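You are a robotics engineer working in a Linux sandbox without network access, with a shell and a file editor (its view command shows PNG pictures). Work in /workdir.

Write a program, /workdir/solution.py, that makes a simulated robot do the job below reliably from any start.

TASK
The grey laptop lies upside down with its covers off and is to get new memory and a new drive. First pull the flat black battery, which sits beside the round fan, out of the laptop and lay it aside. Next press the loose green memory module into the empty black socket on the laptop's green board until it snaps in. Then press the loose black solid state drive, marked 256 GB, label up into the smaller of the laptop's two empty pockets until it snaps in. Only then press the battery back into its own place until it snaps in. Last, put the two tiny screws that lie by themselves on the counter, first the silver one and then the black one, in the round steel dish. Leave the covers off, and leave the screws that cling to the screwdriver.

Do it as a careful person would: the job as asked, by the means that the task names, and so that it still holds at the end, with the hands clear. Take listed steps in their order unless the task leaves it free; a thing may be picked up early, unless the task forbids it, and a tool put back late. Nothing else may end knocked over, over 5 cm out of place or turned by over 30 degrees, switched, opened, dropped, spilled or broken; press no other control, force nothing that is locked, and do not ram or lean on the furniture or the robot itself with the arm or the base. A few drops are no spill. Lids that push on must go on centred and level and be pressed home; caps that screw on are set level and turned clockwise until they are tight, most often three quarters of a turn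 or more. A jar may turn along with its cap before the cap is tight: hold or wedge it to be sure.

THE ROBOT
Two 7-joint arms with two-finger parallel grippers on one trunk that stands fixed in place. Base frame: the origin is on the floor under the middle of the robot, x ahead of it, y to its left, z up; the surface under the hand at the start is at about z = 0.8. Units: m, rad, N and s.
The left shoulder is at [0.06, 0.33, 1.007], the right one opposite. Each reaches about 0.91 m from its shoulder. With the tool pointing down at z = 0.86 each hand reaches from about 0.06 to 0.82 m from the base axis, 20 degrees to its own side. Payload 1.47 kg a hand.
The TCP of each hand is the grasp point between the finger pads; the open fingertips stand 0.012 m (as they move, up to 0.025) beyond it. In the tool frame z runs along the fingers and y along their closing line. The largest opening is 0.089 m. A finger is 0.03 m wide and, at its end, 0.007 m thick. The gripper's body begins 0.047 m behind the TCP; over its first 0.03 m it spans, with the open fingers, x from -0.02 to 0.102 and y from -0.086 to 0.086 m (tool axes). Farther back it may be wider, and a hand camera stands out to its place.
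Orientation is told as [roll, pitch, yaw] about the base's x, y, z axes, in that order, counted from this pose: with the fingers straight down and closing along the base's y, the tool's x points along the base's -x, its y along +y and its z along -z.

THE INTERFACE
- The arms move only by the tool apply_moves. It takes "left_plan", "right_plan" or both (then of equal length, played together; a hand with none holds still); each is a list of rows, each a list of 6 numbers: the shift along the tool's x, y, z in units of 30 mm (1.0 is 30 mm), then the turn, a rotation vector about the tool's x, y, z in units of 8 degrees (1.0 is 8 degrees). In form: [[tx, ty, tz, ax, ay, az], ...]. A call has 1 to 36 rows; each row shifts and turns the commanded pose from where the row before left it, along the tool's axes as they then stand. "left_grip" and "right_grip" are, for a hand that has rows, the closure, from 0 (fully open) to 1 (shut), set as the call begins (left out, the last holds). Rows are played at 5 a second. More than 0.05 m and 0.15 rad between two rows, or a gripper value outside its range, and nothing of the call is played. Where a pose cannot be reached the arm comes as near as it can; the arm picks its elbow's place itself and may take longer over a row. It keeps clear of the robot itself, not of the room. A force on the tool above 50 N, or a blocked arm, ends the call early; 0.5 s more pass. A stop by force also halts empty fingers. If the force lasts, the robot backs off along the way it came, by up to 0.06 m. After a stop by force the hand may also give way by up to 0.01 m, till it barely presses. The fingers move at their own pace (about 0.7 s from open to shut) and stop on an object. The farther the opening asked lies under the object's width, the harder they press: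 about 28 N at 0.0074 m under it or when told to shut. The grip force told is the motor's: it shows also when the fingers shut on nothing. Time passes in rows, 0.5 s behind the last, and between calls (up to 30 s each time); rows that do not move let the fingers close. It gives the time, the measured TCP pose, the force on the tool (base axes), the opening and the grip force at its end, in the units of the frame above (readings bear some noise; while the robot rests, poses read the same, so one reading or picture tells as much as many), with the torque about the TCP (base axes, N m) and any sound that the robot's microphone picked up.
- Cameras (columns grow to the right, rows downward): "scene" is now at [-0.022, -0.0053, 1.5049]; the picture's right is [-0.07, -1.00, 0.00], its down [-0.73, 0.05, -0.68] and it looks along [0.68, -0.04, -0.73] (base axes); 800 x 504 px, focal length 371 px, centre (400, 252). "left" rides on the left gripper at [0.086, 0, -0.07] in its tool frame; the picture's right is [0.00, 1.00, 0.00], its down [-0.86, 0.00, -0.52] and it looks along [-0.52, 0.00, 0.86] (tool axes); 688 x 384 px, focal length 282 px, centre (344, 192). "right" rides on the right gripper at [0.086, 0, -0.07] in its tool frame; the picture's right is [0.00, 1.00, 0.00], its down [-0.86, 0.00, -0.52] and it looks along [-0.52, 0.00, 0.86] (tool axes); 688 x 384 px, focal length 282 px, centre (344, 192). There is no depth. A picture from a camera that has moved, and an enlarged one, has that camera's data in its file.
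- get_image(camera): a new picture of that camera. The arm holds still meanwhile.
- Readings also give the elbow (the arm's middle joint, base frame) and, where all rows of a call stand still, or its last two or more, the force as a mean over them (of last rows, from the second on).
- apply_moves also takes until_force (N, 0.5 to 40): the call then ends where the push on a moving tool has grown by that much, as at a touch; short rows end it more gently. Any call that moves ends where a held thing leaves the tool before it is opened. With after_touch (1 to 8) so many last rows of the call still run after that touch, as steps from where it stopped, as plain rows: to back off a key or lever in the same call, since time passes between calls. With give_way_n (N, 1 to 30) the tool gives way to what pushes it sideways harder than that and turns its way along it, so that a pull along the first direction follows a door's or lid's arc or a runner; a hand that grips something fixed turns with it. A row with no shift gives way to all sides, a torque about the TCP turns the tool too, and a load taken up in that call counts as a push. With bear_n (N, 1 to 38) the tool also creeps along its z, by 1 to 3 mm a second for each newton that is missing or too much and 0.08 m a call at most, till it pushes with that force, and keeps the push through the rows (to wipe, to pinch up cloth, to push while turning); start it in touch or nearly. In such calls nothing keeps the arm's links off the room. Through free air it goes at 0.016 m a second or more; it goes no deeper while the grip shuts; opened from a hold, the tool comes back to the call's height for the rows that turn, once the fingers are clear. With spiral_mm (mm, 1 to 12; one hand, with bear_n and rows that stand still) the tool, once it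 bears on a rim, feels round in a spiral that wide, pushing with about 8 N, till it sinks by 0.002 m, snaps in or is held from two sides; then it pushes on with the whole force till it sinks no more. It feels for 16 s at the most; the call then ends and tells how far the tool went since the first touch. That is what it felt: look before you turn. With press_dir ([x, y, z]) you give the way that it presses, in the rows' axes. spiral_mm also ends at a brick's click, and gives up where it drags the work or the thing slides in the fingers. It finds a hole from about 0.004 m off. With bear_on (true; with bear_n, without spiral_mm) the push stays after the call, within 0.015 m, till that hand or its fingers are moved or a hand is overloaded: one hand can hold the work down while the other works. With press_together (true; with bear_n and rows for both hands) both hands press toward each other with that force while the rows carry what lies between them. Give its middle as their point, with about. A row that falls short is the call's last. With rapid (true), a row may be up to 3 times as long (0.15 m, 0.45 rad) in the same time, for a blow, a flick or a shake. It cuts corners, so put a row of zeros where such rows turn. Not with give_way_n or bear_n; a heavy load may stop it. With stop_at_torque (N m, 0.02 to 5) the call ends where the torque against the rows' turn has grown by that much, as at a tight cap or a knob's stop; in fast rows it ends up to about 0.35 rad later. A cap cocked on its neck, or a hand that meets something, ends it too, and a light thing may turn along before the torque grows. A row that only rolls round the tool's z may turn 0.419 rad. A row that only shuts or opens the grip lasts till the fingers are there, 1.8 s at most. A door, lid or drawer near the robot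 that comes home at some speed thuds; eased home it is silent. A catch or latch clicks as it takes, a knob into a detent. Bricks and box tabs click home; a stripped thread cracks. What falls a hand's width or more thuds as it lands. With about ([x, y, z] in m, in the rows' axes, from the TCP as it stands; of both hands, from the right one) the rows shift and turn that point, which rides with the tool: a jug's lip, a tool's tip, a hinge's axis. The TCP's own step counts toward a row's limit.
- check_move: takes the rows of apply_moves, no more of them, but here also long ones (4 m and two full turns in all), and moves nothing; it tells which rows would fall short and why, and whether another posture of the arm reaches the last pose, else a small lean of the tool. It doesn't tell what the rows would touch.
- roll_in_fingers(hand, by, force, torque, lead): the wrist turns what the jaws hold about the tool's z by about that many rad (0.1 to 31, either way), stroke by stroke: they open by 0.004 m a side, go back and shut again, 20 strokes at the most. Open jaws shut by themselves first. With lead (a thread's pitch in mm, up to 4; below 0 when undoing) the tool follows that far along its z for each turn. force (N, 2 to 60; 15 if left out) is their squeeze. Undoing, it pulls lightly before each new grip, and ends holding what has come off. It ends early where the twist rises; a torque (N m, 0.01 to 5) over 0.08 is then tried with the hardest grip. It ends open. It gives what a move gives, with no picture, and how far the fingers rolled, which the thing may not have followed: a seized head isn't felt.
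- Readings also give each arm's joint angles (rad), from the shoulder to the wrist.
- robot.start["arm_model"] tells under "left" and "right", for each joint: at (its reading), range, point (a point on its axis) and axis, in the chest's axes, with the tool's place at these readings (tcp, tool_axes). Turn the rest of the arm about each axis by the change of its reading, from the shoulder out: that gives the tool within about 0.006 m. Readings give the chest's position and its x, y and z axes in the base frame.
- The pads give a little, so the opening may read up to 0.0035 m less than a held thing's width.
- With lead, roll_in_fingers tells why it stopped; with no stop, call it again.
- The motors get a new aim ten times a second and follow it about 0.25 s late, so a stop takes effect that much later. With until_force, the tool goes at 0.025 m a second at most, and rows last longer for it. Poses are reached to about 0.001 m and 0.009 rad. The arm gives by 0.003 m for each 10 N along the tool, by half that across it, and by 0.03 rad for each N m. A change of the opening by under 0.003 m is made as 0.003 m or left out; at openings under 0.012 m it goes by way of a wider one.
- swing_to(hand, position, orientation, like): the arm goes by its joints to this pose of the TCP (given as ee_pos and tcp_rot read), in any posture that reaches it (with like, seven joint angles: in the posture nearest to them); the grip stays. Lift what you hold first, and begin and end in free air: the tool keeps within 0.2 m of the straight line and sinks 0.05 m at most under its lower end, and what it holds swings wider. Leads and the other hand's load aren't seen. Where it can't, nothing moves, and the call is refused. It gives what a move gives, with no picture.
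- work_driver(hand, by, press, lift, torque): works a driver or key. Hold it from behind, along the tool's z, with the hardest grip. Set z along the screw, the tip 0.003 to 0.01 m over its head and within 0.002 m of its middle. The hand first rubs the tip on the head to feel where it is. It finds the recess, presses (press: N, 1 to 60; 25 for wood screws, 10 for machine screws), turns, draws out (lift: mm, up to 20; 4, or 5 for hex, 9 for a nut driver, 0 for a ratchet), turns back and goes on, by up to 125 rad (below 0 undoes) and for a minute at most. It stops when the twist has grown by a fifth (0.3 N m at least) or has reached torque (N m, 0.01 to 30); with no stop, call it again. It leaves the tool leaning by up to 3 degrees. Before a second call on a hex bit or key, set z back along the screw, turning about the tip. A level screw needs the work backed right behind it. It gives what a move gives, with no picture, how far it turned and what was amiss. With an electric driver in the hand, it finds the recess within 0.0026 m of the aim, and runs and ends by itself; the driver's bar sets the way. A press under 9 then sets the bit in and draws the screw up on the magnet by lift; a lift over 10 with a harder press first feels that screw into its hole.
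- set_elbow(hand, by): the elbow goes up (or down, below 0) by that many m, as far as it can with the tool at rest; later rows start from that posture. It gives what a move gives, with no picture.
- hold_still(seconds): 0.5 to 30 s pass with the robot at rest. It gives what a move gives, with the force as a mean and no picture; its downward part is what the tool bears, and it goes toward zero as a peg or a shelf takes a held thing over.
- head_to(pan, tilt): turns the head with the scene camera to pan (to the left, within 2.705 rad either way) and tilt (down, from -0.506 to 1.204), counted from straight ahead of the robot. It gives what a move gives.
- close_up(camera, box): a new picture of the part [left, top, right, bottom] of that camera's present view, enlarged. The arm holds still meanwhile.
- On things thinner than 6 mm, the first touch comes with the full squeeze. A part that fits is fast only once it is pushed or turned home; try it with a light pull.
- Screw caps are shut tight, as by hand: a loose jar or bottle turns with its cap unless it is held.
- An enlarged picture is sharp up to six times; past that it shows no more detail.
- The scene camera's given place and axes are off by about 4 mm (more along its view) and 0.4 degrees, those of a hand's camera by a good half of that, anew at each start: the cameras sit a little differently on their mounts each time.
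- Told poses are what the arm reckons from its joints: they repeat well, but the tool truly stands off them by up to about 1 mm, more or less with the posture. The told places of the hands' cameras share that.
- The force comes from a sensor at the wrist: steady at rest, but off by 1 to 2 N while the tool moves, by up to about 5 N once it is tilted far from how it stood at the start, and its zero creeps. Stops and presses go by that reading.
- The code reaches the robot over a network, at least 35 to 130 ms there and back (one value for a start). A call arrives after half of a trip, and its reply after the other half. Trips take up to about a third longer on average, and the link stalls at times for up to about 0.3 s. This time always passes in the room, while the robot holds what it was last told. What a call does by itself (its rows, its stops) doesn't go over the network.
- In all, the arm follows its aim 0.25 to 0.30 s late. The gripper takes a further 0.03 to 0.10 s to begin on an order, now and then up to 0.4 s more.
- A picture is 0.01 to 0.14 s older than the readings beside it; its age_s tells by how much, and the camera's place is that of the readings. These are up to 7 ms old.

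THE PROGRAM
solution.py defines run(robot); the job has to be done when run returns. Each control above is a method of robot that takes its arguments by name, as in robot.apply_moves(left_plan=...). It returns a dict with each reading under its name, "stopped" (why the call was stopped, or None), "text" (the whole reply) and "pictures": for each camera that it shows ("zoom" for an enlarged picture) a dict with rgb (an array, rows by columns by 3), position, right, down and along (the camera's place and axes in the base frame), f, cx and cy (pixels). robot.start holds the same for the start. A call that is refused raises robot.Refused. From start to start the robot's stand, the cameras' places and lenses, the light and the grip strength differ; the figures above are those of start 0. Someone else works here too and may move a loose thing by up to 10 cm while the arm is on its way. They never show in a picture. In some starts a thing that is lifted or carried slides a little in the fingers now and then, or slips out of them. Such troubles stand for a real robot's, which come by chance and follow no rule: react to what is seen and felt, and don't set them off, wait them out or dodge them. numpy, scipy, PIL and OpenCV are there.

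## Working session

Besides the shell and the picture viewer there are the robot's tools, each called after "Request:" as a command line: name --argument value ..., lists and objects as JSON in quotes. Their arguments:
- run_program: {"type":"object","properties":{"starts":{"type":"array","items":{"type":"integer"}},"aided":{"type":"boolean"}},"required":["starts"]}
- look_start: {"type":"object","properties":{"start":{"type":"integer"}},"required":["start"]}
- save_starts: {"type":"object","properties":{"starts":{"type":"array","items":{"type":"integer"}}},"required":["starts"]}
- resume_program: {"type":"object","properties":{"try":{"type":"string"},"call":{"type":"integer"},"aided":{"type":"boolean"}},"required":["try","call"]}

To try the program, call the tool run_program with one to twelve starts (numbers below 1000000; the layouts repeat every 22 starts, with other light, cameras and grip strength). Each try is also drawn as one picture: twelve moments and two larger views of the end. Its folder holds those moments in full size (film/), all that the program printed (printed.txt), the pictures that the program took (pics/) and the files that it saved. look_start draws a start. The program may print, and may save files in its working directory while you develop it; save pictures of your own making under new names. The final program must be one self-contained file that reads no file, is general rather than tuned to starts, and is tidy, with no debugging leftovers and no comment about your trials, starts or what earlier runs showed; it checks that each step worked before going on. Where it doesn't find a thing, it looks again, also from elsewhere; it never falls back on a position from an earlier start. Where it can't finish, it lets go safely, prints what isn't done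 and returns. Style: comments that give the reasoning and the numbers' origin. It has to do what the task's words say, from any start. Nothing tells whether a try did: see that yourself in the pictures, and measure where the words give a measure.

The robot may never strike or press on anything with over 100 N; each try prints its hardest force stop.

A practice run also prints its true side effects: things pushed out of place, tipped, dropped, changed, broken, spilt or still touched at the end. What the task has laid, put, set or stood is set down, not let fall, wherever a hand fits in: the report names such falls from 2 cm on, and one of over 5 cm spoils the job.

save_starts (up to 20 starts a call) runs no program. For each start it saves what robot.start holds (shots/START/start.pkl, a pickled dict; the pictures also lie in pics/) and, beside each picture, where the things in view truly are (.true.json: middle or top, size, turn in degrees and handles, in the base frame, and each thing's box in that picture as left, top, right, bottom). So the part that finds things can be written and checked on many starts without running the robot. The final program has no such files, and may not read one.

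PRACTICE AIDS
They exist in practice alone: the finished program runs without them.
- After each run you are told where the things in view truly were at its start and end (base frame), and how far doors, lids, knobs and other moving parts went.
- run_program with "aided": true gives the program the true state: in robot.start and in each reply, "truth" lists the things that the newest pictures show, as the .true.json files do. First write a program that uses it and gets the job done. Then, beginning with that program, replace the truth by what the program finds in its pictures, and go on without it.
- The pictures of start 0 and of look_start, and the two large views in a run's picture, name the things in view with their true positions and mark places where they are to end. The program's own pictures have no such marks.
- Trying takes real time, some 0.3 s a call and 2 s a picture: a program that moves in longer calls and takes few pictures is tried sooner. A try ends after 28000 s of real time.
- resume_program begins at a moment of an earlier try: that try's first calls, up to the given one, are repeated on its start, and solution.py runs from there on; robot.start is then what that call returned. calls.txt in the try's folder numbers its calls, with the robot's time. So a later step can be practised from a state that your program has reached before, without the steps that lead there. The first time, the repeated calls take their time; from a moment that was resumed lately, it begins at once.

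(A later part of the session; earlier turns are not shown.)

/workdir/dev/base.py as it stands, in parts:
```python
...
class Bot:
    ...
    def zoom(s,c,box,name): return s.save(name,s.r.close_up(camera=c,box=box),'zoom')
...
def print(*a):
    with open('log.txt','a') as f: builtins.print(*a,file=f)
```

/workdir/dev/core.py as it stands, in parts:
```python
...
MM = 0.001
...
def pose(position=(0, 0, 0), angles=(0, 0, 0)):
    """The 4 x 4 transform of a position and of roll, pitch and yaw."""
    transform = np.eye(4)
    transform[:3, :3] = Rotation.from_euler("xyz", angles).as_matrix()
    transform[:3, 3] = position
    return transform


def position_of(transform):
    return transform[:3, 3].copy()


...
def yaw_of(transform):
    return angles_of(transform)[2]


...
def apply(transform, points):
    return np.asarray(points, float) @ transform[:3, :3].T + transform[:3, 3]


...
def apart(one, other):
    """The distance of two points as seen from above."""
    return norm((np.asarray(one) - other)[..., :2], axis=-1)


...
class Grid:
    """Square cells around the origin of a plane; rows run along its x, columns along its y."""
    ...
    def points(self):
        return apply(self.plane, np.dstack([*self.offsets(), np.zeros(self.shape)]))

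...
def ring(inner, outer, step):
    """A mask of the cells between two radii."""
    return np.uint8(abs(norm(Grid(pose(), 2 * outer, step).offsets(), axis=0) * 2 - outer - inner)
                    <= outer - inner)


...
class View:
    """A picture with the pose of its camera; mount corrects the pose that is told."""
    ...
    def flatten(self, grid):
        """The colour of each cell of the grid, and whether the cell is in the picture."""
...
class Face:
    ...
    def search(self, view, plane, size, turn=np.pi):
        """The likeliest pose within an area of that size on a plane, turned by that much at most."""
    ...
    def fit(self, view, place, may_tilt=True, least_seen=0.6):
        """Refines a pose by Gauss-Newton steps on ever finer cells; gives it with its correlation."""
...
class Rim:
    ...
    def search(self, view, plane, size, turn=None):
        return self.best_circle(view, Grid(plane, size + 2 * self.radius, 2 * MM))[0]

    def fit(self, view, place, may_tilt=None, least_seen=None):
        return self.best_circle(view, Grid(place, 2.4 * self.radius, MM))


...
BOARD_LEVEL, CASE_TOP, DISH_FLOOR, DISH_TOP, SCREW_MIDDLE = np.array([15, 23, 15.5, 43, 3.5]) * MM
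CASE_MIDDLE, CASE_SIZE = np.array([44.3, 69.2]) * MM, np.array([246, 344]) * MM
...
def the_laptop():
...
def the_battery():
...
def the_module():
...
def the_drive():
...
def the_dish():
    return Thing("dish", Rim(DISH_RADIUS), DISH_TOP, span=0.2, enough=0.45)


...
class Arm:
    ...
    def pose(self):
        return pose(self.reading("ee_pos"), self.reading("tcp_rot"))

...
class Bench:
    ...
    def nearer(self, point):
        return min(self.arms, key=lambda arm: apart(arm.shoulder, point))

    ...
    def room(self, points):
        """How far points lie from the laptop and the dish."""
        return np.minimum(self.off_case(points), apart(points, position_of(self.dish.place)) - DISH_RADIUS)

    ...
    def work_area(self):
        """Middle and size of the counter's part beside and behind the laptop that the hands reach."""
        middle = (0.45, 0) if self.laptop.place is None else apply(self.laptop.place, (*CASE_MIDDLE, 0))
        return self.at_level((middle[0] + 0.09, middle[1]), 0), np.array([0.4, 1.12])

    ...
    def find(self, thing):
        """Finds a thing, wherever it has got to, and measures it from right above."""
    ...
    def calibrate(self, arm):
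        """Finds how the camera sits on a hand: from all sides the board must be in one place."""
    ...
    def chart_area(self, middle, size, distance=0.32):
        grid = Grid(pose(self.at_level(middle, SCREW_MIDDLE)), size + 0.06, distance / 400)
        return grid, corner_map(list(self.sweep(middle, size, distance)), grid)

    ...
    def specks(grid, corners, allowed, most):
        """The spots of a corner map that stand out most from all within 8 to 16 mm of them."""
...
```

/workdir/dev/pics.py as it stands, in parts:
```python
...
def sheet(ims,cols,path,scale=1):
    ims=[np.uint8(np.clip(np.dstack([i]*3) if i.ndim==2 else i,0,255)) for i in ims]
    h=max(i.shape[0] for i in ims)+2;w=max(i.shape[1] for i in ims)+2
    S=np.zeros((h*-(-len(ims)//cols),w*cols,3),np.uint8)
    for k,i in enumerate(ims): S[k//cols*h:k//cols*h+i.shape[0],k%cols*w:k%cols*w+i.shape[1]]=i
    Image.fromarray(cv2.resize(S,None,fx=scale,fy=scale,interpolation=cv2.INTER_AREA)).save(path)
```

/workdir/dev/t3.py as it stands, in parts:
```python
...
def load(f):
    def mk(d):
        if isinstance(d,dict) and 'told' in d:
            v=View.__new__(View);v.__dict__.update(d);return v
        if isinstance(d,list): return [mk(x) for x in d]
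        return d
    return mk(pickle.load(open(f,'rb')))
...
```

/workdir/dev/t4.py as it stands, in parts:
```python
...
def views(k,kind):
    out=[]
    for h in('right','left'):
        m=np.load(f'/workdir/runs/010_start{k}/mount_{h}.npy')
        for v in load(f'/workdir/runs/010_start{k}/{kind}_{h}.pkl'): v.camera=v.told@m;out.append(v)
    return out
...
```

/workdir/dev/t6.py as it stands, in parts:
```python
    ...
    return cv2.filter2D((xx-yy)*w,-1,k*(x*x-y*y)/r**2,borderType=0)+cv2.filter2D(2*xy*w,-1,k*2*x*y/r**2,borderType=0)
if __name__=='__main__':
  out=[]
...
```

```bash
cd /workdir && ls runs/028_start204 runs/028_start204/film; ls runs/028_start204/pics | tail -5; head -c 1500 runs/028_start204/calls.txt; echo; grep -ci "snap" runs/028_*/calls.txt; cat dev/troubles.sh; cat dev/calls.sh
```

```text
runs/028_start204:
calls.txt
film
film.png
pics
printed.txt
solution.py

runs/028_start204/film:
00_0s.png
01_37s.png
02_63s.png
03_100s.png
04_126s.png
05_184s.png
06_231s.png
07_322s.png
08_403s.png
09_553s.png
10_649s.png
11_755s.png
651_zoom.png
653_zoom.json
653_zoom.png
655_zoom.json
655_zoom.png
1 5.7 s apply_moves
2 11.3 s apply_moves
3 12.6 s head_to
4 12.6 s close_up
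5 18.0 s apply_moves
6 18.1 s close_up
7 21.1 s apply_moves
8 21.1 s close_up
9 23.0 s apply_moves
10 23.0 s close_up
11 26.7 s apply_moves
12 26.8 s close_up
13 29.3 s apply_moves
14 29.4 s close_up
15 32.9 s apply_moves
16 33.0 s close_up
17 36.5 s apply_moves
18 36.6 s close_up
19 39.2 s apply_moves
20 39.2 s close_up
21 43.7 s apply_moves
22 47.3 s apply_moves
23 47.4 s close_up
24 49.2 s apply_moves
25 49.2 s close_up
26 52.8 s apply_moves
27 52.9 s close_up
28 55.5 s apply_moves
29 55.5 s close_up
30 59.1 s apply_moves
31 59.2 s close_up
32 62.6 s apply_moves
33 62.7 s close_up
34 65.3 s apply_moves
35 65.3 s close_up
36 70.4 s apply_moves
37 71.5 s head_to
38 71.5 s close_up
39 75.3 s apply_moves
40 75.4 s close_up
41 76.2 s apply_moves
42 76.3 s close_up
43 80.0 s apply_moves
44 80.0 s close_up
45 81.2 s apply_moves
46 81.3 s close_up
47 83.3 s apply_moves
48 83.4 s close_up
49 84.6 s apply_moves
50 84.7 s close_up
51 85.9 s apply_moves
52 86.0 s close_up
53 87.5 s apply_moves
54 87.6 s close_up
55 89.6 s apply_moves
56 89.7 s close_up
57 90.9 s apply_moves
58 91.0 s close_up
59 92.2 s apply_moves
60 92.2 s close_up
61 93.5 s apply_moves
62 93.5 s close_up
63 95.0 s apply_moves
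64 95.0 s close_up
65 97.0 s apply_moves
66 97.1 s close_up
67 98.3 s apply_moves
68 98.4 s close_up
69 99.6 s apply_moves
70 99.7 s close_up
71 100.9 s apply_moves
72 101.0 s close_up
73 102.7 s apply_moves
74 102.7 s 
runs/028_start193/calls.txt:0
runs/028_start194/calls.txt:0
runs/028_start195/calls.txt:0
runs/028_start196/calls.txt:0
runs/028_start197/calls.txt:0
runs/028_start198/calls.txt:0
runs/028_start199/calls.txt:0
runs/028_start200/calls.txt:0
runs/028_start201/calls.txt:0
runs/028_start202/calls.txt:0
runs/028_start203/calls.txt:0
runs/028_start204/calls.txt:0
#!/bin/bash
# usage: troubles.sh parts|screws|all runs...
w=$1; shift
for d in "$@"; do echo -n "${d##*start}:"; case $w in parts) awk '/> tell_screws/{exit} 1' $d/log.txt;; screws) awk '/> tell_screws/{f=1} f' $d/log.txt;; *) cat $d/log.txt;; esac | awk '/^!/{if(!p||$2=="inject")print;p=($2!="inject");next}{p=0}' | grep -v "INJECTED" | sed 's/stopped in row [0-9]* //; s/; the comm.*//; s/ (the readings.*//; s/TROUBLE //; s/the held thing left the tool/SLIP/; s/the force on the tool passed its limit at/STOP/; s/  */ /g; s/\[ /[/g; s/memory module/mod/; s/ [0-9.]* *\] \[-*0\. -*0\. / \//; s/(\(.\)[a-z]* hand)://; s/^! //; s/the //g' | uniq -c | awk '{$1=($1>1?$1"x":"");printf "%s;",$0}'; echo " => $(cut -c1-20 $d/printed.txt | head -1)"; done
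#!/bin/bash
# dev/calls.sh run from to
awk -v a="  #$2 " -v b="  #$3 " 'index($0,a)==1{f=1} index($0,b)==1{f=0} f' /workdir/runs/$1/log.txt | grep -vE "^(T |    fit|    rim)" | sed -E 's/q7 .*E \[[^]]*\]//; s/ t[0-9.]+ / /; s/U .*as much.*/TOUCH/; s/\{.camera.: (.[a-z]+.).*/\1/' | tr -s ' ' | cut -c1-150
```

View /workdir/runs/028_start204/film.png

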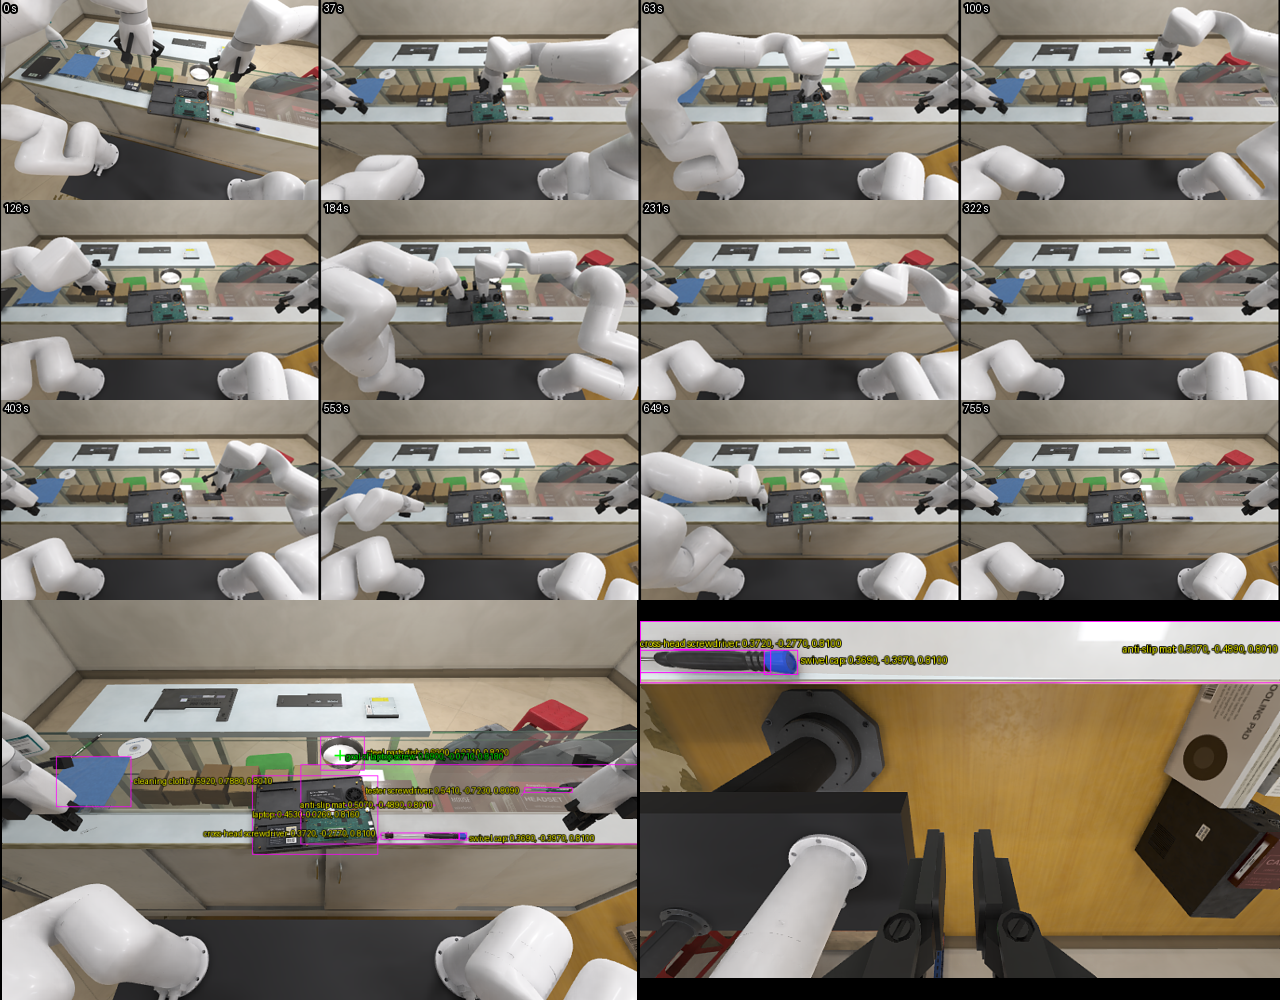

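```bash
cd /workdir && cat runs/028_start204/pics/653_zoom.json | head -c 900; echo; cat dev/pics.py | head -40; python - <<'EOF'
from PIL import Image
im=Image.open('runs/028_start204/film/11_755s.png');print(im.size)
EOF
for s in 193 194 195 196 197 198 199 200 201 202 203 204; do echo $s $(grep -c head_to runs/028_start$s/calls.txt) $(ls runs/028_start$s/pics/*.png | wc -l); done; ls runs/028_start204/pics | sed 's/[0-9]*_//' | sort | uniq -c
```

```text
{"position": [0.7246, -0.0586, 1.0649], "right": [0.3785, -0.9256, -0.0011], "down": [-0.8483, -0.3473, 0.3998], "along": [-0.3704, -0.1503, -0.9166], "f": 610.0, "cx": 348.3, "cy": 357.5, "age_s": 0.025}
import json,glob,os,re,sys,numpy as np
sys.path.insert(0,'/workdir/dev')
from core import *
from PIL import Image
def nums(s): return [float(x) for x in re.findall(r'-?\d+\.?\d*',s)]
class Run:
    """zoom pictures of a run by call number"""
    def __init__(s,d):
        s.d=d='/workdir/runs/'+d;s.L=open(d+'/log.txt').read().split('\n')
        fs=sorted(glob.glob(d+'/pics/*zoom.json'),key=lambda f:int(os.path.basename(f).split('_')[0]))
        calls=[(int(m[1]),m[2]) for l in s.L for m in [re.match(r"  #(\d+) close_up \{'camera': '(\w+)'",l)] if m]
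        assert len(calls)==len(fs),(len(calls),len(fs))
        s.file={c:(f,cam) for (c,cam),f in zip(calls,fs)};s.calls=[c for c,_ in calls]
        s.mount={}
        for l in s.L:
            if l.startswith('> calibrate'): a=l.split()[2]
            if l.startswith('< calibrate'): v=nums(l);s.mount[a]=pose(np.array(v[:3])*MM,np.radians(v[3:6]))
    def view(s,c,fingers=False):
        f,cam=s.file[c];j=json.load(open(f));j['rgb']=np.array(Image.open(f[:-5]+'.png').convert('RGB'))
        return View(j,s.mount.get(cam,np.eye(4)),np.inf if fingers or cam=='scene' else 0.125)
    def after(s,c,n,**k): return [s.view(x,**k) for x in s.calls if x>c and s.calls.index(x)<s.calls.index(min(y for y in s.calls if y>c))+n]
def sheet(ims,cols,path,scale=1):
    ims=[np.uint8(np.clip(np.dstack([i]*3) if i.ndim==2 else i,0,255)) for i in ims]
    h=max(i.shape[0] for i in ims)+2;w=max(i.shape[1] for i in ims)+2
    S=np.zeros((h*-(-len(ims)//cols),w*cols,3),np.uint8)
    for k,i in enumerate(ims): S[k//cols*h:k//cols*h+i.shape[0],k%cols*w:k%cols*w+i.shape[1]]=i
    Image.fromarray(cv2.resize(S,None,fx=scale,fy=scale,interpolation=cv2.INTER_AREA)).save(path)
(640, 400)
193 4 129
194 4 134
195 4 133
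196 4 128
197 4 146
198 4 137
199 4 151
200 4 127
201 4 130
202 4 135
203 4 134
204 4 176
      1 left.json
      1 left.png
      1 right.json
      1 right.png
      1 scene.json
      1 scene.png
    173 zoom.json
    173 zoom.png
```

```bash
cd /workdir && cat > dev/t_end.py <<'EOF'
import sys; sys.path.insert(0,'/workdir/dev')
from pics import *
ends={193:(.505,-.024),194:(.505,-.024),195:(.505,-.023),196:(.504,-.023),197:(.506,-.023),198:(.454,.026),199:(.504,.027),200:(.504,-.024),201:(.455,.027),202:(.505,.025),203:(.506,-.024),204:(.453,.026)}
tiles=[]
for s,(x,y) in ends.items():
    d=f'/workdir/runs/028_start{s}'
    fs=sorted(glob.glob(d+'/pics/*zoom.json'),key=lambda f:int(os.path.basename(f).split('_')[0]))
    board=pose((x,y,0.8+BOARD_LEVEL),(0,0,np.radians(5)))@pose((*-CASE_MIDDLE,0))
    out=[]
    for part in (the_module(),the_drive(),the_battery()):
        seat=board@part.seat
        for f in fs[::-1]:
            j=json.load(open(f))
            if j['position'][2]>1.0 or apart(np.array(j['position']),position_of(seat))>0.13: continue
            j['rgb']=np.array(Image.open(f[:-5]+'.png').convert('RGB'));v=View(j)
            if v.flatten(Grid(seat,part.size[:2],2*MM))[1].mean()<0.9: continue
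            p,sc=part.face.fit(v,part.face.search(v,seat,0.02,0.13))
            if sc>0.55:
                im=v.flatten(Grid(seat,(0.085,0.128),0.4*MM))[0][::-1,::-1].copy()
                im=np.uint8(np.clip(im,0,255))
                cv2.putText(im,f"{s} #{os.path.basename(f)[:3]}",(3,14),0,0.5,(255,255,0),1)
                tiles.append(im);out.append(f"{part.name} #{os.path.basename(f)[:3]} {sc:.2f}");break
        else: tiles.append(np.zeros((10,10,3)));out.append(part.name+' none')
    print(s,out)
sheet(tiles,6,'/workdir/pics/end028.png')
EOF
python dev/t_end.py
```

```text
193 ['memory module #244 0.91', 'drive #295 0.84', 'battery #327 0.77']
194 ['memory module #237 0.92', 'drive #276 0.80', 'battery #326 0.80']
195 ['memory module #294 0.92', 'drive #342 0.84', 'battery #370 0.78']
196 ['memory module #239 0.90', 'drive #283 0.83', 'battery #316 0.79']
197 ['memory module #243 0.90', 'drive #296 0.83', 'battery #345 0.83']
198 ['memory module #283 0.91', 'drive #333 0.84', 'battery #398 0.79']
199 ['memory module #244 0.91', 'drive #298 0.79', 'battery #335 0.77']
200 ['memory module #233 0.92', 'drive #298 0.86', 'battery #330 0.79']
201 ['memory module #244 0.91', 'drive #295 0.84', 'battery #341 0.80']
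202 ['memory module #236 0.91', 'drive #270 0.82', 'battery #334 0.81']
203 ['memory module #248 0.91', 'drive #337 0.82', 'battery #386 0.77']
204 ['memory module #227 0.92', 'drive #307 0.81', 'battery #388 0.80']
```

View /workdir/pics/end028.png

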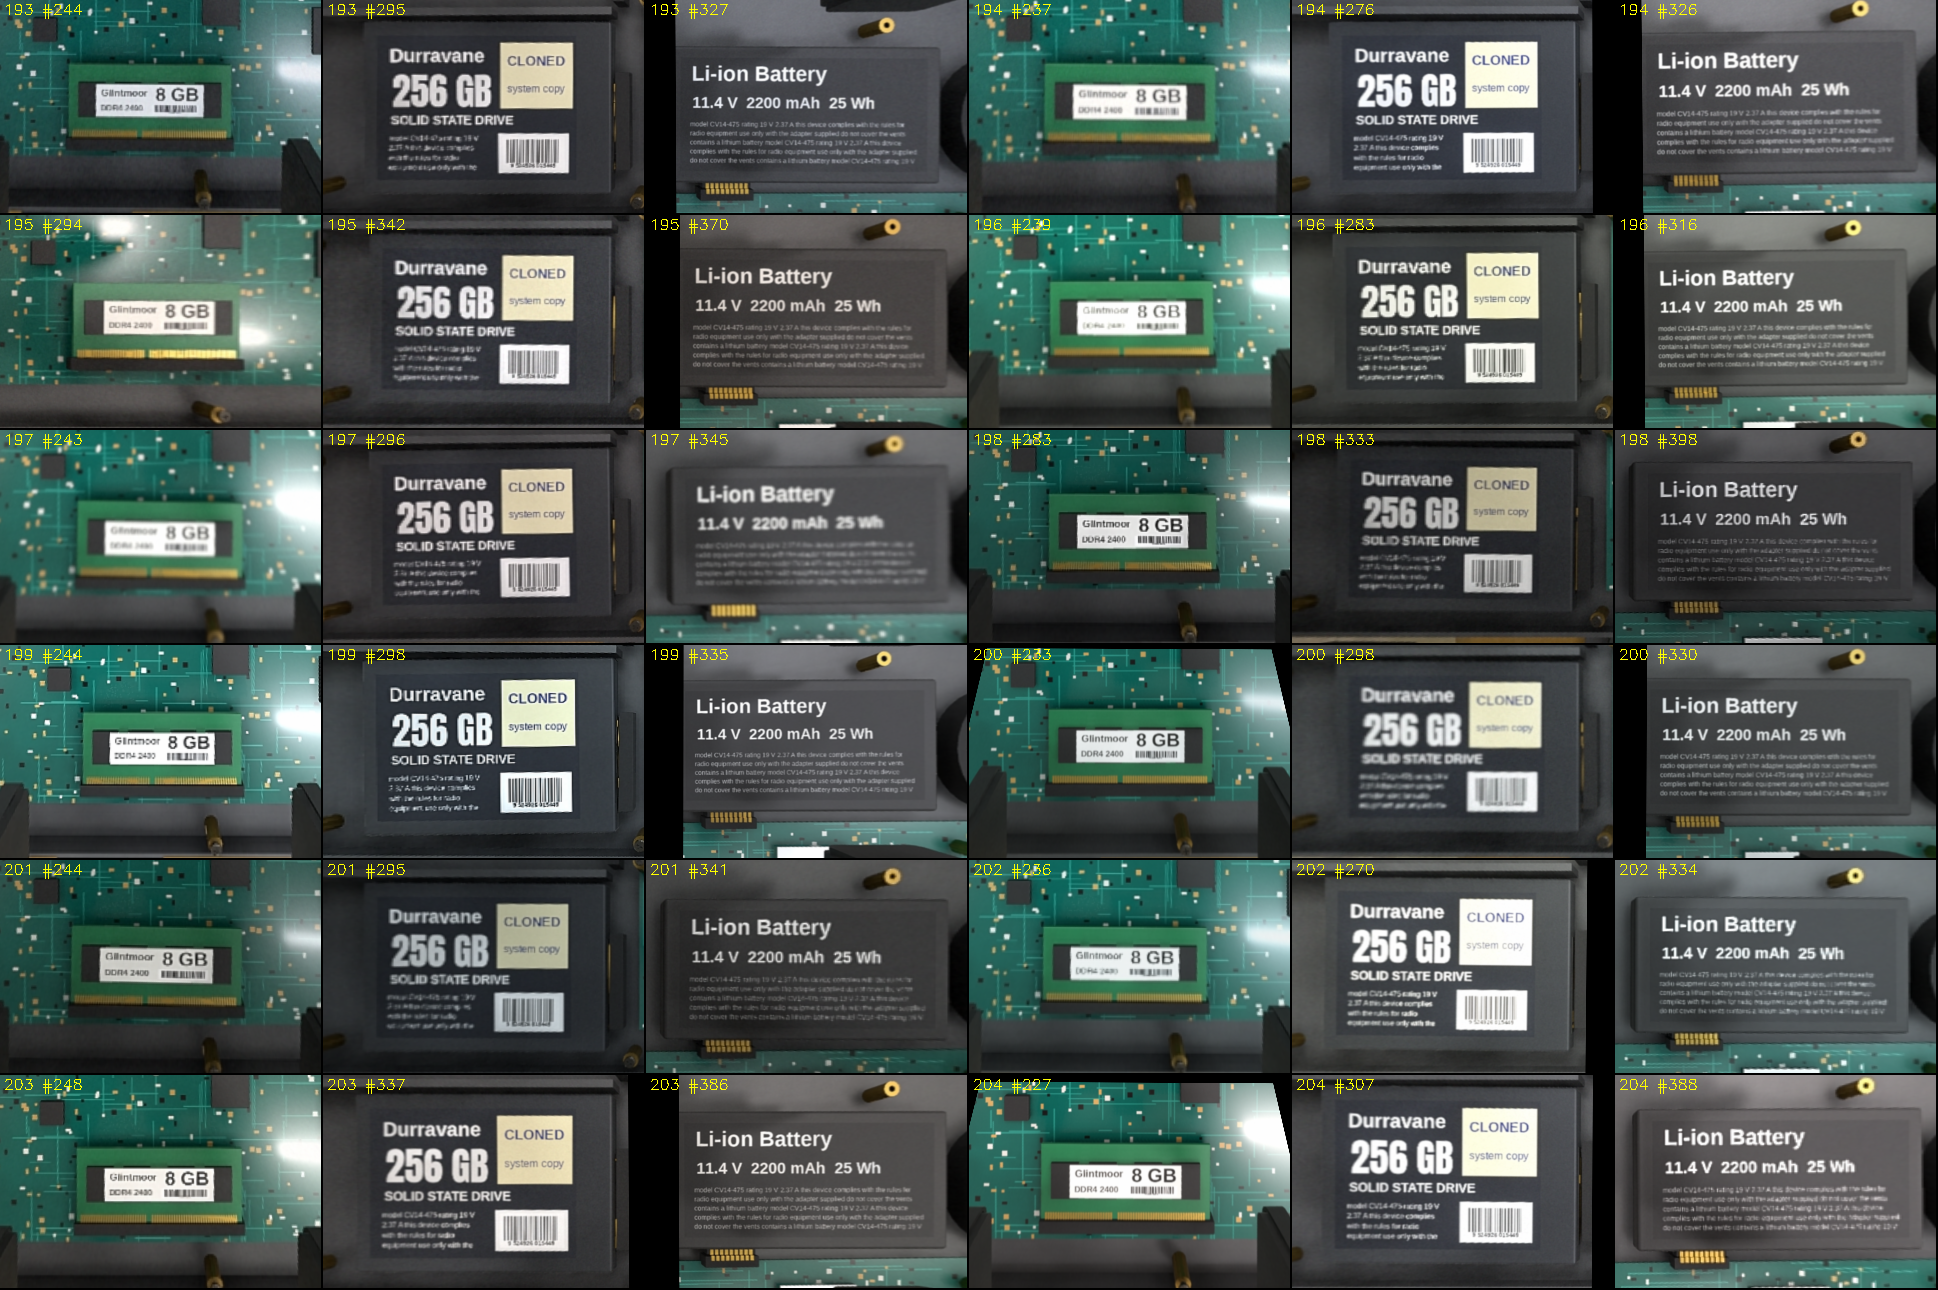

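```bash
cd /workdir && for s in 193 194 195 196 197 198 199 200 201 202 203 204; do echo "== $s"; awk 'NF>4' runs/028_start$s/calls.txt | grep -v "as much as" | cut -c1-170 | head -12; done; cmp solution.py runs/028_start204/solution.py && echo same
```

```text
== 193
== 194
== 195
== 196
== 197
== 198
== 199
== 200
== 201
== 202
== 203
== 204
same
```

```bash
cd /workdir && cat > dev/t_refind.py <<'EOF'
import sys; sys.path.insert(0,'/workdir/dev')
from pics import *
from multiprocessing import Pool
cv2.setNumThreads(1)
ends={193:(.505,-.024),194:(.505,-.024),195:(.505,-.023),196:(.504,-.023),197:(.506,-.023),198:(.454,.026),199:(.504,.027),200:(.504,-.024),201:(.455,.027),202:(.505,.025),203:(.506,-.024),204:(.453,.026)}
def one(s):
    x,y=ends[s]
    d=f'/workdir/runs/028_start{s}'
    fs=sorted(glob.glob(d+'/pics/*zoom.json'),key=lambda f:int(os.path.basename(f).split('_')[0]))
    board=pose((x,y,0.8+BOARD_LEVEL),(0,0,np.radians(5)))@pose((*-CASE_MIDDLE,0))
    parts=(the_module(),the_drive(),the_battery());out=[]
    for f in fs:
        j=json.load(open(f));z=j['position'][2]
        if not 0.985<z<1.04: continue
        j['rgb']=np.array(Image.open(f[:-5]+'.png').convert('RGB'));v=View(j)
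        h,w=j['rgb'].shape[:2]
        ray=v.camera[:3,:3]@inv(v.lens)@(w/2,h/2,1);ray/=norm(ray);pt=position_of(v.camera)+0.2*ray
        span=h/j['f']*0.2*np.cos(0.26)
        for part in parts:
            if abs(span-part.span)>0.005: continue
            p,sc=part.face.fit(v,part.face.search(v,pose(pt),0.03))
            if sc>0.6 and apart(position_of(p),pt)<0.01:
                o=inv(board@part.seat)@p
                out.append(f"{part.name[:3]}#{os.path.basename(f)[:3]}({o[0,3]*1000:.0f},{o[1,3]*1000:.0f},{np.degrees(yaw_of(o)):.0f}d)")
    return s,out
with Pool(6) as P:
    for s,o in P.map(one,ends): print(s,*o)
EOF
OMP_NUM_THREADS=1 python dev/t_refind.py
```

```text
193 bat#154(-0,4,0d) mem#202(42,-213,-14d) dri#253(141,225,-5d) dri#255(141,225,-5d) bat#301(-6,-315,-1d)
194 bat#148(1,0,0d) mem#198(42,-217,-14d) dri#246(142,225,-5d) dri#248(142,226,-5d) dri#296(1,1,1d) bat#302(-6,-319,0d)
195 bat#149(-1,-2,0d) mem#196(40,-218,-14d) mem#221(30,-172,-9d) mem#250(28,-141,1d) dri#303(142,225,-5d) bat#348(-6,-321,-0d)
196 bat#151(-1,-1,0d) mem#201(41,-218,-14d) mem#203(41,-218,-14d) dri#250(142,225,-5d) bat#290(-7,-320,0d)
197 bat#152(-4,-1,-0d) mem#199(37,-217,-14d) mem#201(37,-217,-14d) dri#254(140,226,-5d) bat#303(-11,-318,-1d)
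198 bat#151(2,-1,0d) bat#190(2,-1,1d) mem#243(43,-218,-14d) dri#292(140,227,-5d) dri#294(140,227,-5d) bat#340(-4,-321,0d) bat#365(2,-25,-3d)
199 bat#151(-1,-3,0d) mem#202(39,-219,-14d) mem#204(39,-218,-14d) dri#252(144,225,-5d) bat#305(-7,-322,0d)
200 bat#152(1,0,0d) mem#204(42,-217,-14d) mem#247(-0,-0,-0d) dri#257(143,226,-5d) bat#305(-4,-319,0d)
201 bat#152(0,1,0d) mem#199(42,-216,-14d) mem#201(42,-216,-14d) dri#255(139,224,-5d) bat#301(-5,-319,0d)
202 bat#150(-0,2,0d) mem#195(41,-215,-14d) dri#245(140,228,-5d) dri#288(-1,2,-0d) bat#294(-7,-330,1d)
203 bat#152(-3,0,0d) mem#203(39,-216,-14d) dri#257(143,225,-5d) dri#284(119,184,-4d) dri#313(25,37,-2d) dri#356(2,-1,0d) bat#361(-7,-317,-0d)
204 bat#151(1,1,0d) mem#202(42,-216,-14d) mem#242(-1,1,-0d) dri#252(144,227,-5d) dri#283(62,99,1d) dri#323(2,2,0d) bat#328(-5,-319,0d) bat#352(-3,-319,0d)
```

```bash
cd /workdir && cat > dev/t_pinches.py <<'EOF'
import sys; sys.path.insert(0,'/workdir/dev')
from pics import *
last={193:327,194:326,195:370,196:316,197:345,198:398,199:335,200:330,201:341,202:334,203:386,204:388}
tiles=[]
for s,n0 in last.items():
    d=f'/workdir/runs/028_start{s}';out=[]
    for f in sorted(glob.glob(d+'/pics/*zoom.json')):
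        n=int(os.path.basename(f)[:3]);j=json.load(open(f))
        if n>n0+3 and j['position'][2]<0.91:
            j['rgb']=np.array(Image.open(f[:-5]+'.png').convert('RGB'));v=View(j);h,w=j['rgb'].shape[:2]
            ray=v.camera[:3,:3]@inv(v.lens)@(w/2,h/2,1);pt=position_of(v.camera)+ray*(0.803-j['position'][2])/ray[2]
            out.append(f"#{n}({pt[0]:.3f},{pt[1]:.3f})")
            im=cv2.resize(j['rgb'][:,w//2-h//2:w//2+h//2],(170,170),interpolation=cv2.INTER_AREA)
            cv2.putText(im,f"{s} #{n}",(3,14),0,0.5,(255,255,0),1);tiles.append(im)
    print(s,*out)
sheet(tiles,8,'/workdir/pics/pinch028.png')
EOF
python dev/t_pinches.py
```

```text
193 #386(0.482,0.178) #434(0.621,-0.286)
194 #407(0.482,0.180) #455(0.619,-0.290)
195 #430(0.482,0.175) #476(0.618,-0.292)
196 #376(0.482,0.178) #423(0.621,-0.290)
197 #451(0.483,0.177) #496(0.618,-0.290)
198 #480(0.433,0.231) #531(0.570,-0.241)
199 #461(0.482,0.227) #508(0.621,-0.241)
200 #391(0.482,0.177) #438(0.622,-0.290)
201 #419(0.431,0.229) #468(0.570,-0.237)
202 #418(0.479,0.230) #463(0.619,-0.239)
203 #444(0.482,0.178) #496(0.619,-0.290)
204 #587(0.429,0.230) #632(0.567,-0.240)
```

View /workdir/pics/pinch028.png

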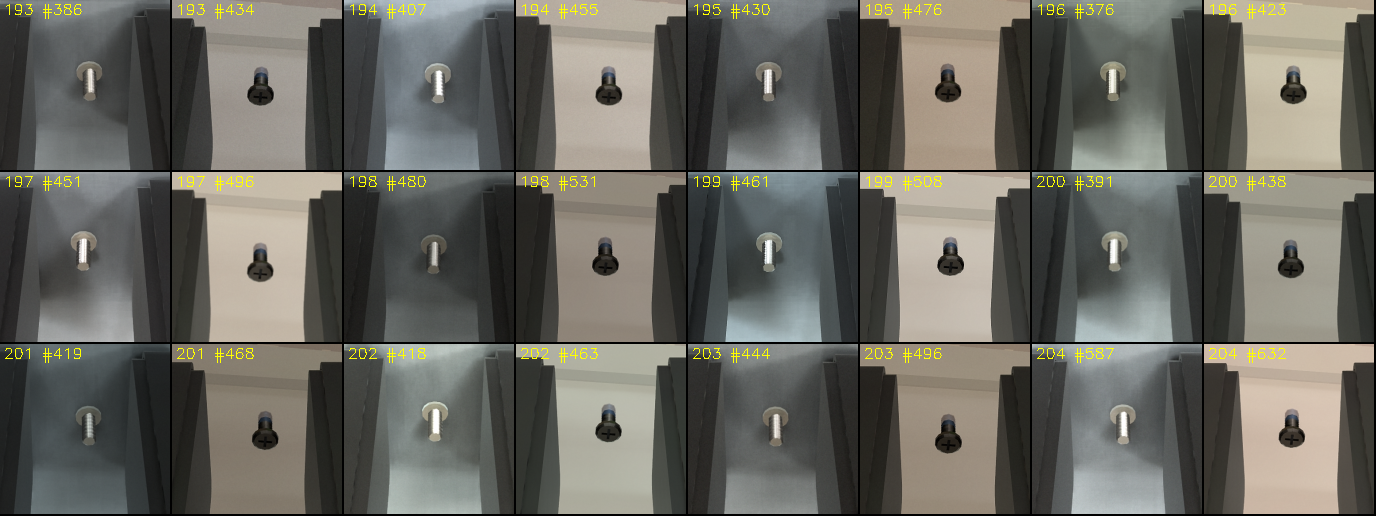

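```bash
cd /workdir && cat > dev/t_rank.py <<'EOF'
import sys,pickle; sys.path.insert(0,'/workdir/dev')
from pics import *
from multiprocessing import Pool
cv2.setNumThreads(1)
class FArm(Arm):
    def __init__(s,name,side): s.name,s.side=name,side;s.shoulder=np.array([0.06,0.33*side,1.007]);s.mount=np.eye(4)
class Replay(Bench):
    def __init__(s,d):
        s.arms=[FArm('right',-1),FArm('left',1)];s.counter=0.8;s.laptop,s.dish=the_laptop(),the_dish();s.holder=s.steadier=None
        s.fs=sorted(glob.glob(d+'/pics/*zoom.json'),key=lambda f:int(os.path.basename(f).split('_')[0]));s.views=[]
    def nxt(s):
        f=s.fs.pop(0);j=json.load(open(f));j['rgb']=np.array(Image.open(f[:-5]+'.png').convert('RGB'));return j
    def look(s,point,distance,span,yaw=None,lean=0,aside=0,arm=None):
        v=View(s.nxt(),(arm or s.nearer(point)).mount,0.125);s.views.append(v);return v
    def wide_views(s,thing):
        while True: yield View(s.nxt())
def load(d):
    c='/tmp/rank_'+os.path.basename(d)+'.pkl'
    if os.path.exists(c): return pickle.load(open(c,'rb'))
    b=Replay(d);b.find(b.laptop)
    for a in b.arms: b.calibrate(a)
    b.find(b.dish);b.views=[];b.chart=b.chart_area(*b.work_area());pickle.dump(b,open(c,'wb'));return b
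def truths(b):
    m=apply(b.laptop.place,(*CASE_MIDDLE,0));return m+(-0.022,0.202,0),m+(0.116,-0.267,0)
def one(d):
    try: b=load(d)
    except Exception as e: return d,repr(e)
    grid,corners=b.chart;sil,bla=truths(b)
    c=np.float32(np.nan_to_num(corners)*(b.room(grid.points())>6*MM));sc=c/(cv2.dilate(c,ring(8*MM,16*MM,grid.step))+0.5)
    pts=list(b.specks(grid,corners,b.room(grid.points())>6*MM,40));P=grid.points()
    out=f"n={len(pts)} lap {apply(b.laptop.place,(*CASE_MIDDLE,0))[:2].round(3)}"
    for n,t in(('S',sil),('B',bla)):
        r=[i+1 for i,p in enumerate(pts) if apart(p,t)<0.01];m=apart(P,t)<0.008
        out+=f" {n} rank {r} score {sc[m].max():.2f} c {c[m].max():.1f}"
    return d,out
if __name__=='__main__':
    with Pool(6) as P:
        for d,o in P.map(one,sorted(glob.glob('/workdir/runs/02[4578]_*'))): print(d[-12:],o)
EOF
OMP_NUM_THREADS=1 python dev/t_rank.py
```

```text
024_start147 n=22 lap [0.454 0.027] S rank [2] score 3.70 c 8.9 B rank [1] score 4.31 c 14.5
024_start148 n=24 lap [0.505 0.028] S rank [2] score 4.38 c 8.4 B rank [1] score 5.34 c 19.9
024_start149 n=30 lap [ 0.503 -0.022] S rank [3] score 4.12 c 10.3 B rank [1] score 5.67 c 23.5
024_start150 n=20 lap [ 0.504 -0.023] S rank [3] score 3.31 c 8.8 B rank [2] score 3.93 c 12.8
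024_start151 n=24 lap [ 0.504 -0.022] S rank [2] score 4.42 c 10.8 B rank [1] score 5.22 c 20.7
024_start152 n=31 lap [ 0.504 -0.023] S rank [2] score 4.79 c 9.2 B rank [1] score 5.06 c 20.8
024_start153 n=20 lap [ 0.504 -0.023] S rank [2] score 3.42 c 8.4 B rank [1] score 4.53 c 12.3
024_start154 n=28 lap [0.453 0.028] S rank [2] score 3.92 c 7.7 B rank [1] score 5.60 c 19.3
024_start155 n=16 lap [0.504 0.028] S rank [2] score 3.38 c 6.7 B rank [1] score 3.49 c 13.3
024_start156 n=25 lap [ 0.504 -0.023] S rank [5] score 2.99 c 9.2 B rank [1] score 4.81 c 20.6
024_start157 n=23 lap [0.453 0.027] S rank [2] score 4.24 c 11.9 B rank [1] score 4.77 c 18.5
024_start158 n=22 lap [0.504 0.027] S rank [2] score 4.22 c 10.2 B rank [1] score 5.56 c 18.9
025_start159 n=24 lap [ 0.504 -0.023] S rank [3] score 3.51 c 9.7 B rank [1] score 4.37 c 17.6
025_start160 n=26 lap [0.453 0.028] S rank [1] score 4.70 c 12.1 B rank [2] score 4.65 c 20.6
025_start161 n=17 lap [0.504 0.027] S rank [2] score 4.19 c 10.6 B rank [1] score 5.07 c 17.9
025_start162 n=18 lap [ 0.503 -0.023] S rank [2] score 3.40 c 9.1 B rank [1] score 5.29 c 21.3
025_start163 n=18 lap [0.454 0.028] S rank [3] score 2.76 c 7.3 B rank [1] score 4.89 c 16.1
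025_start164 n=25 lap [0.503 0.027] S rank [4] score 2.94 c 8.3 B rank [1] score 4.66 c 18.6
025_start165 n=22 lap [ 0.504 -0.022] S rank [1] score 5.20 c 10.5 B rank [2] score 4.94 c 17.9
025_start166 n=20 lap [0.454 0.027] S rank [2] score 3.33 c 7.8 B rank [1] score 4.45 c 16.3
025_start167 n=28 lap [0.504 0.028] S rank [3] score 3.52 c 7.6 B rank [1] score 5.98 c 23.9
025_start168 n=19 lap [ 0.504 -0.022] S rank [2] score 3.81 c 8.4 B rank [1] score 3.93 c 13.8
025_start169 n=17 lap [0.454 0.027] S rank [2] score 3.85 c 8.6 B rank [1] score 4.43 c 14.3
025_start170 n=24 lap [0.503 0.027] S rank [3] score 3.21 c 8.1 B rank [1] score 4.74 c 18.0
027_start181 n=25 lap [ 0.504 -0.023] S rank [2] score 4.11 c 9.0 B rank [1] score 4.86 c 19.5
027_start182 n=21 lap [0.454 0.027] S rank [2] score 3.44 c 10.5 B rank [1] score 4.16 c 15.1
027_start183 n=17 lap [0.504 0.027] S rank [2] score 3.42 c 7.8 B rank [1] score 4.13 c 13.6
027_start184 n=24 lap [ 0.504 -0.022] S rank [7] score 2.47 c 7.2 B rank [1] score 5.59 c 19.5
027_start185 n=23 lap [0.454 0.027] S rank [2] score 4.53 c 9.1 B rank [1] score 5.08 c 17.9
027_start186 n=16 lap [0.504 0.027] S rank [2] score 3.38 c 9.6 B rank [1] score 4.32 c 17.0
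027_start187 n=27 lap [ 0.504 -0.023] S rank [3] score 3.67 c 9.4 B rank [1] score 6.20 c 23.5
027_start188 n=18 lap [0.454 0.028] S rank [2] score 4.17 c 9.7 B rank [1] score 4.20 c 12.4
027_start189 n=24 lap [0.505 0.026] S rank [3] score 2.93 c 6.4 B rank [1] score 5.10 c 19.6
027_start190 n=28 lap [ 0.503 -0.023] S rank [4] score 3.06 c 9.1 B rank [1] score 5.55 c 19.9
027_start191 n=17 lap [0.454 0.027] S rank [2] score 4.67 c 9.6 B rank [1] score 5.92 c 17.8
027_start192 n=22 lap [0.504 0.027] S rank [2] score 3.69 c 10.6 B rank [1] score 5.22 c 16.6
028_start193 n=21 lap [ 0.504 -0.023] S rank [2] score 4.18 c 9.7 B rank [1] score 5.09 c 20.5
028_start194 n=27 lap [ 0.504 -0.022] S rank [3] score 3.77 c 9.5 B rank [1] score 4.79 c 18.4
028_start195 n=20 lap [ 0.504 -0.023] S rank [2] score 3.69 c 10.5 B rank [1] score 4.53 c 18.1
028_start196 n=28 lap [ 0.504 -0.023] S rank [2] score 4.49 c 9.4 B rank [1] score 5.51 c 20.4
028_start197 n=27 lap [ 0.504 -0.023] S rank [4] score 3.29 c 8.7 B rank [1] score 5.07 c 15.8
028_start198 n=21 lap [0.454 0.027] S rank [2] score 4.14 c 9.9 B rank [1] score 4.86 c 18.3
028_start199 n=34 lap [0.504 0.027] S rank [5] score 3.70 c 10.2 B rank [1] score 5.40 c 26.6
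028_start200 n=28 lap [ 0.504 -0.023] S rank [2] score 4.39 c 10.4 B rank [1] score 5.23 c 19.0
028_start201 n=22 lap [0.455 0.028] S rank [2] score 3.77 c 7.3 B rank [1] score 4.13 c 15.7
028_start202 n=26 lap [0.504 0.027] S rank [3] score 3.66 c 5.4 B rank [1] score 5.56 c 21.8
028_start203 n=24 lap [ 0.505 -0.023] S rank [2] score 4.38 c 10.9 B rank [1] score 5.68 c 22.2
028_start204 n=26 lap [0.454 0.028] S rank [7] score 2.29 c 7.8 B rank [1] score 6.08 c 21.9
```

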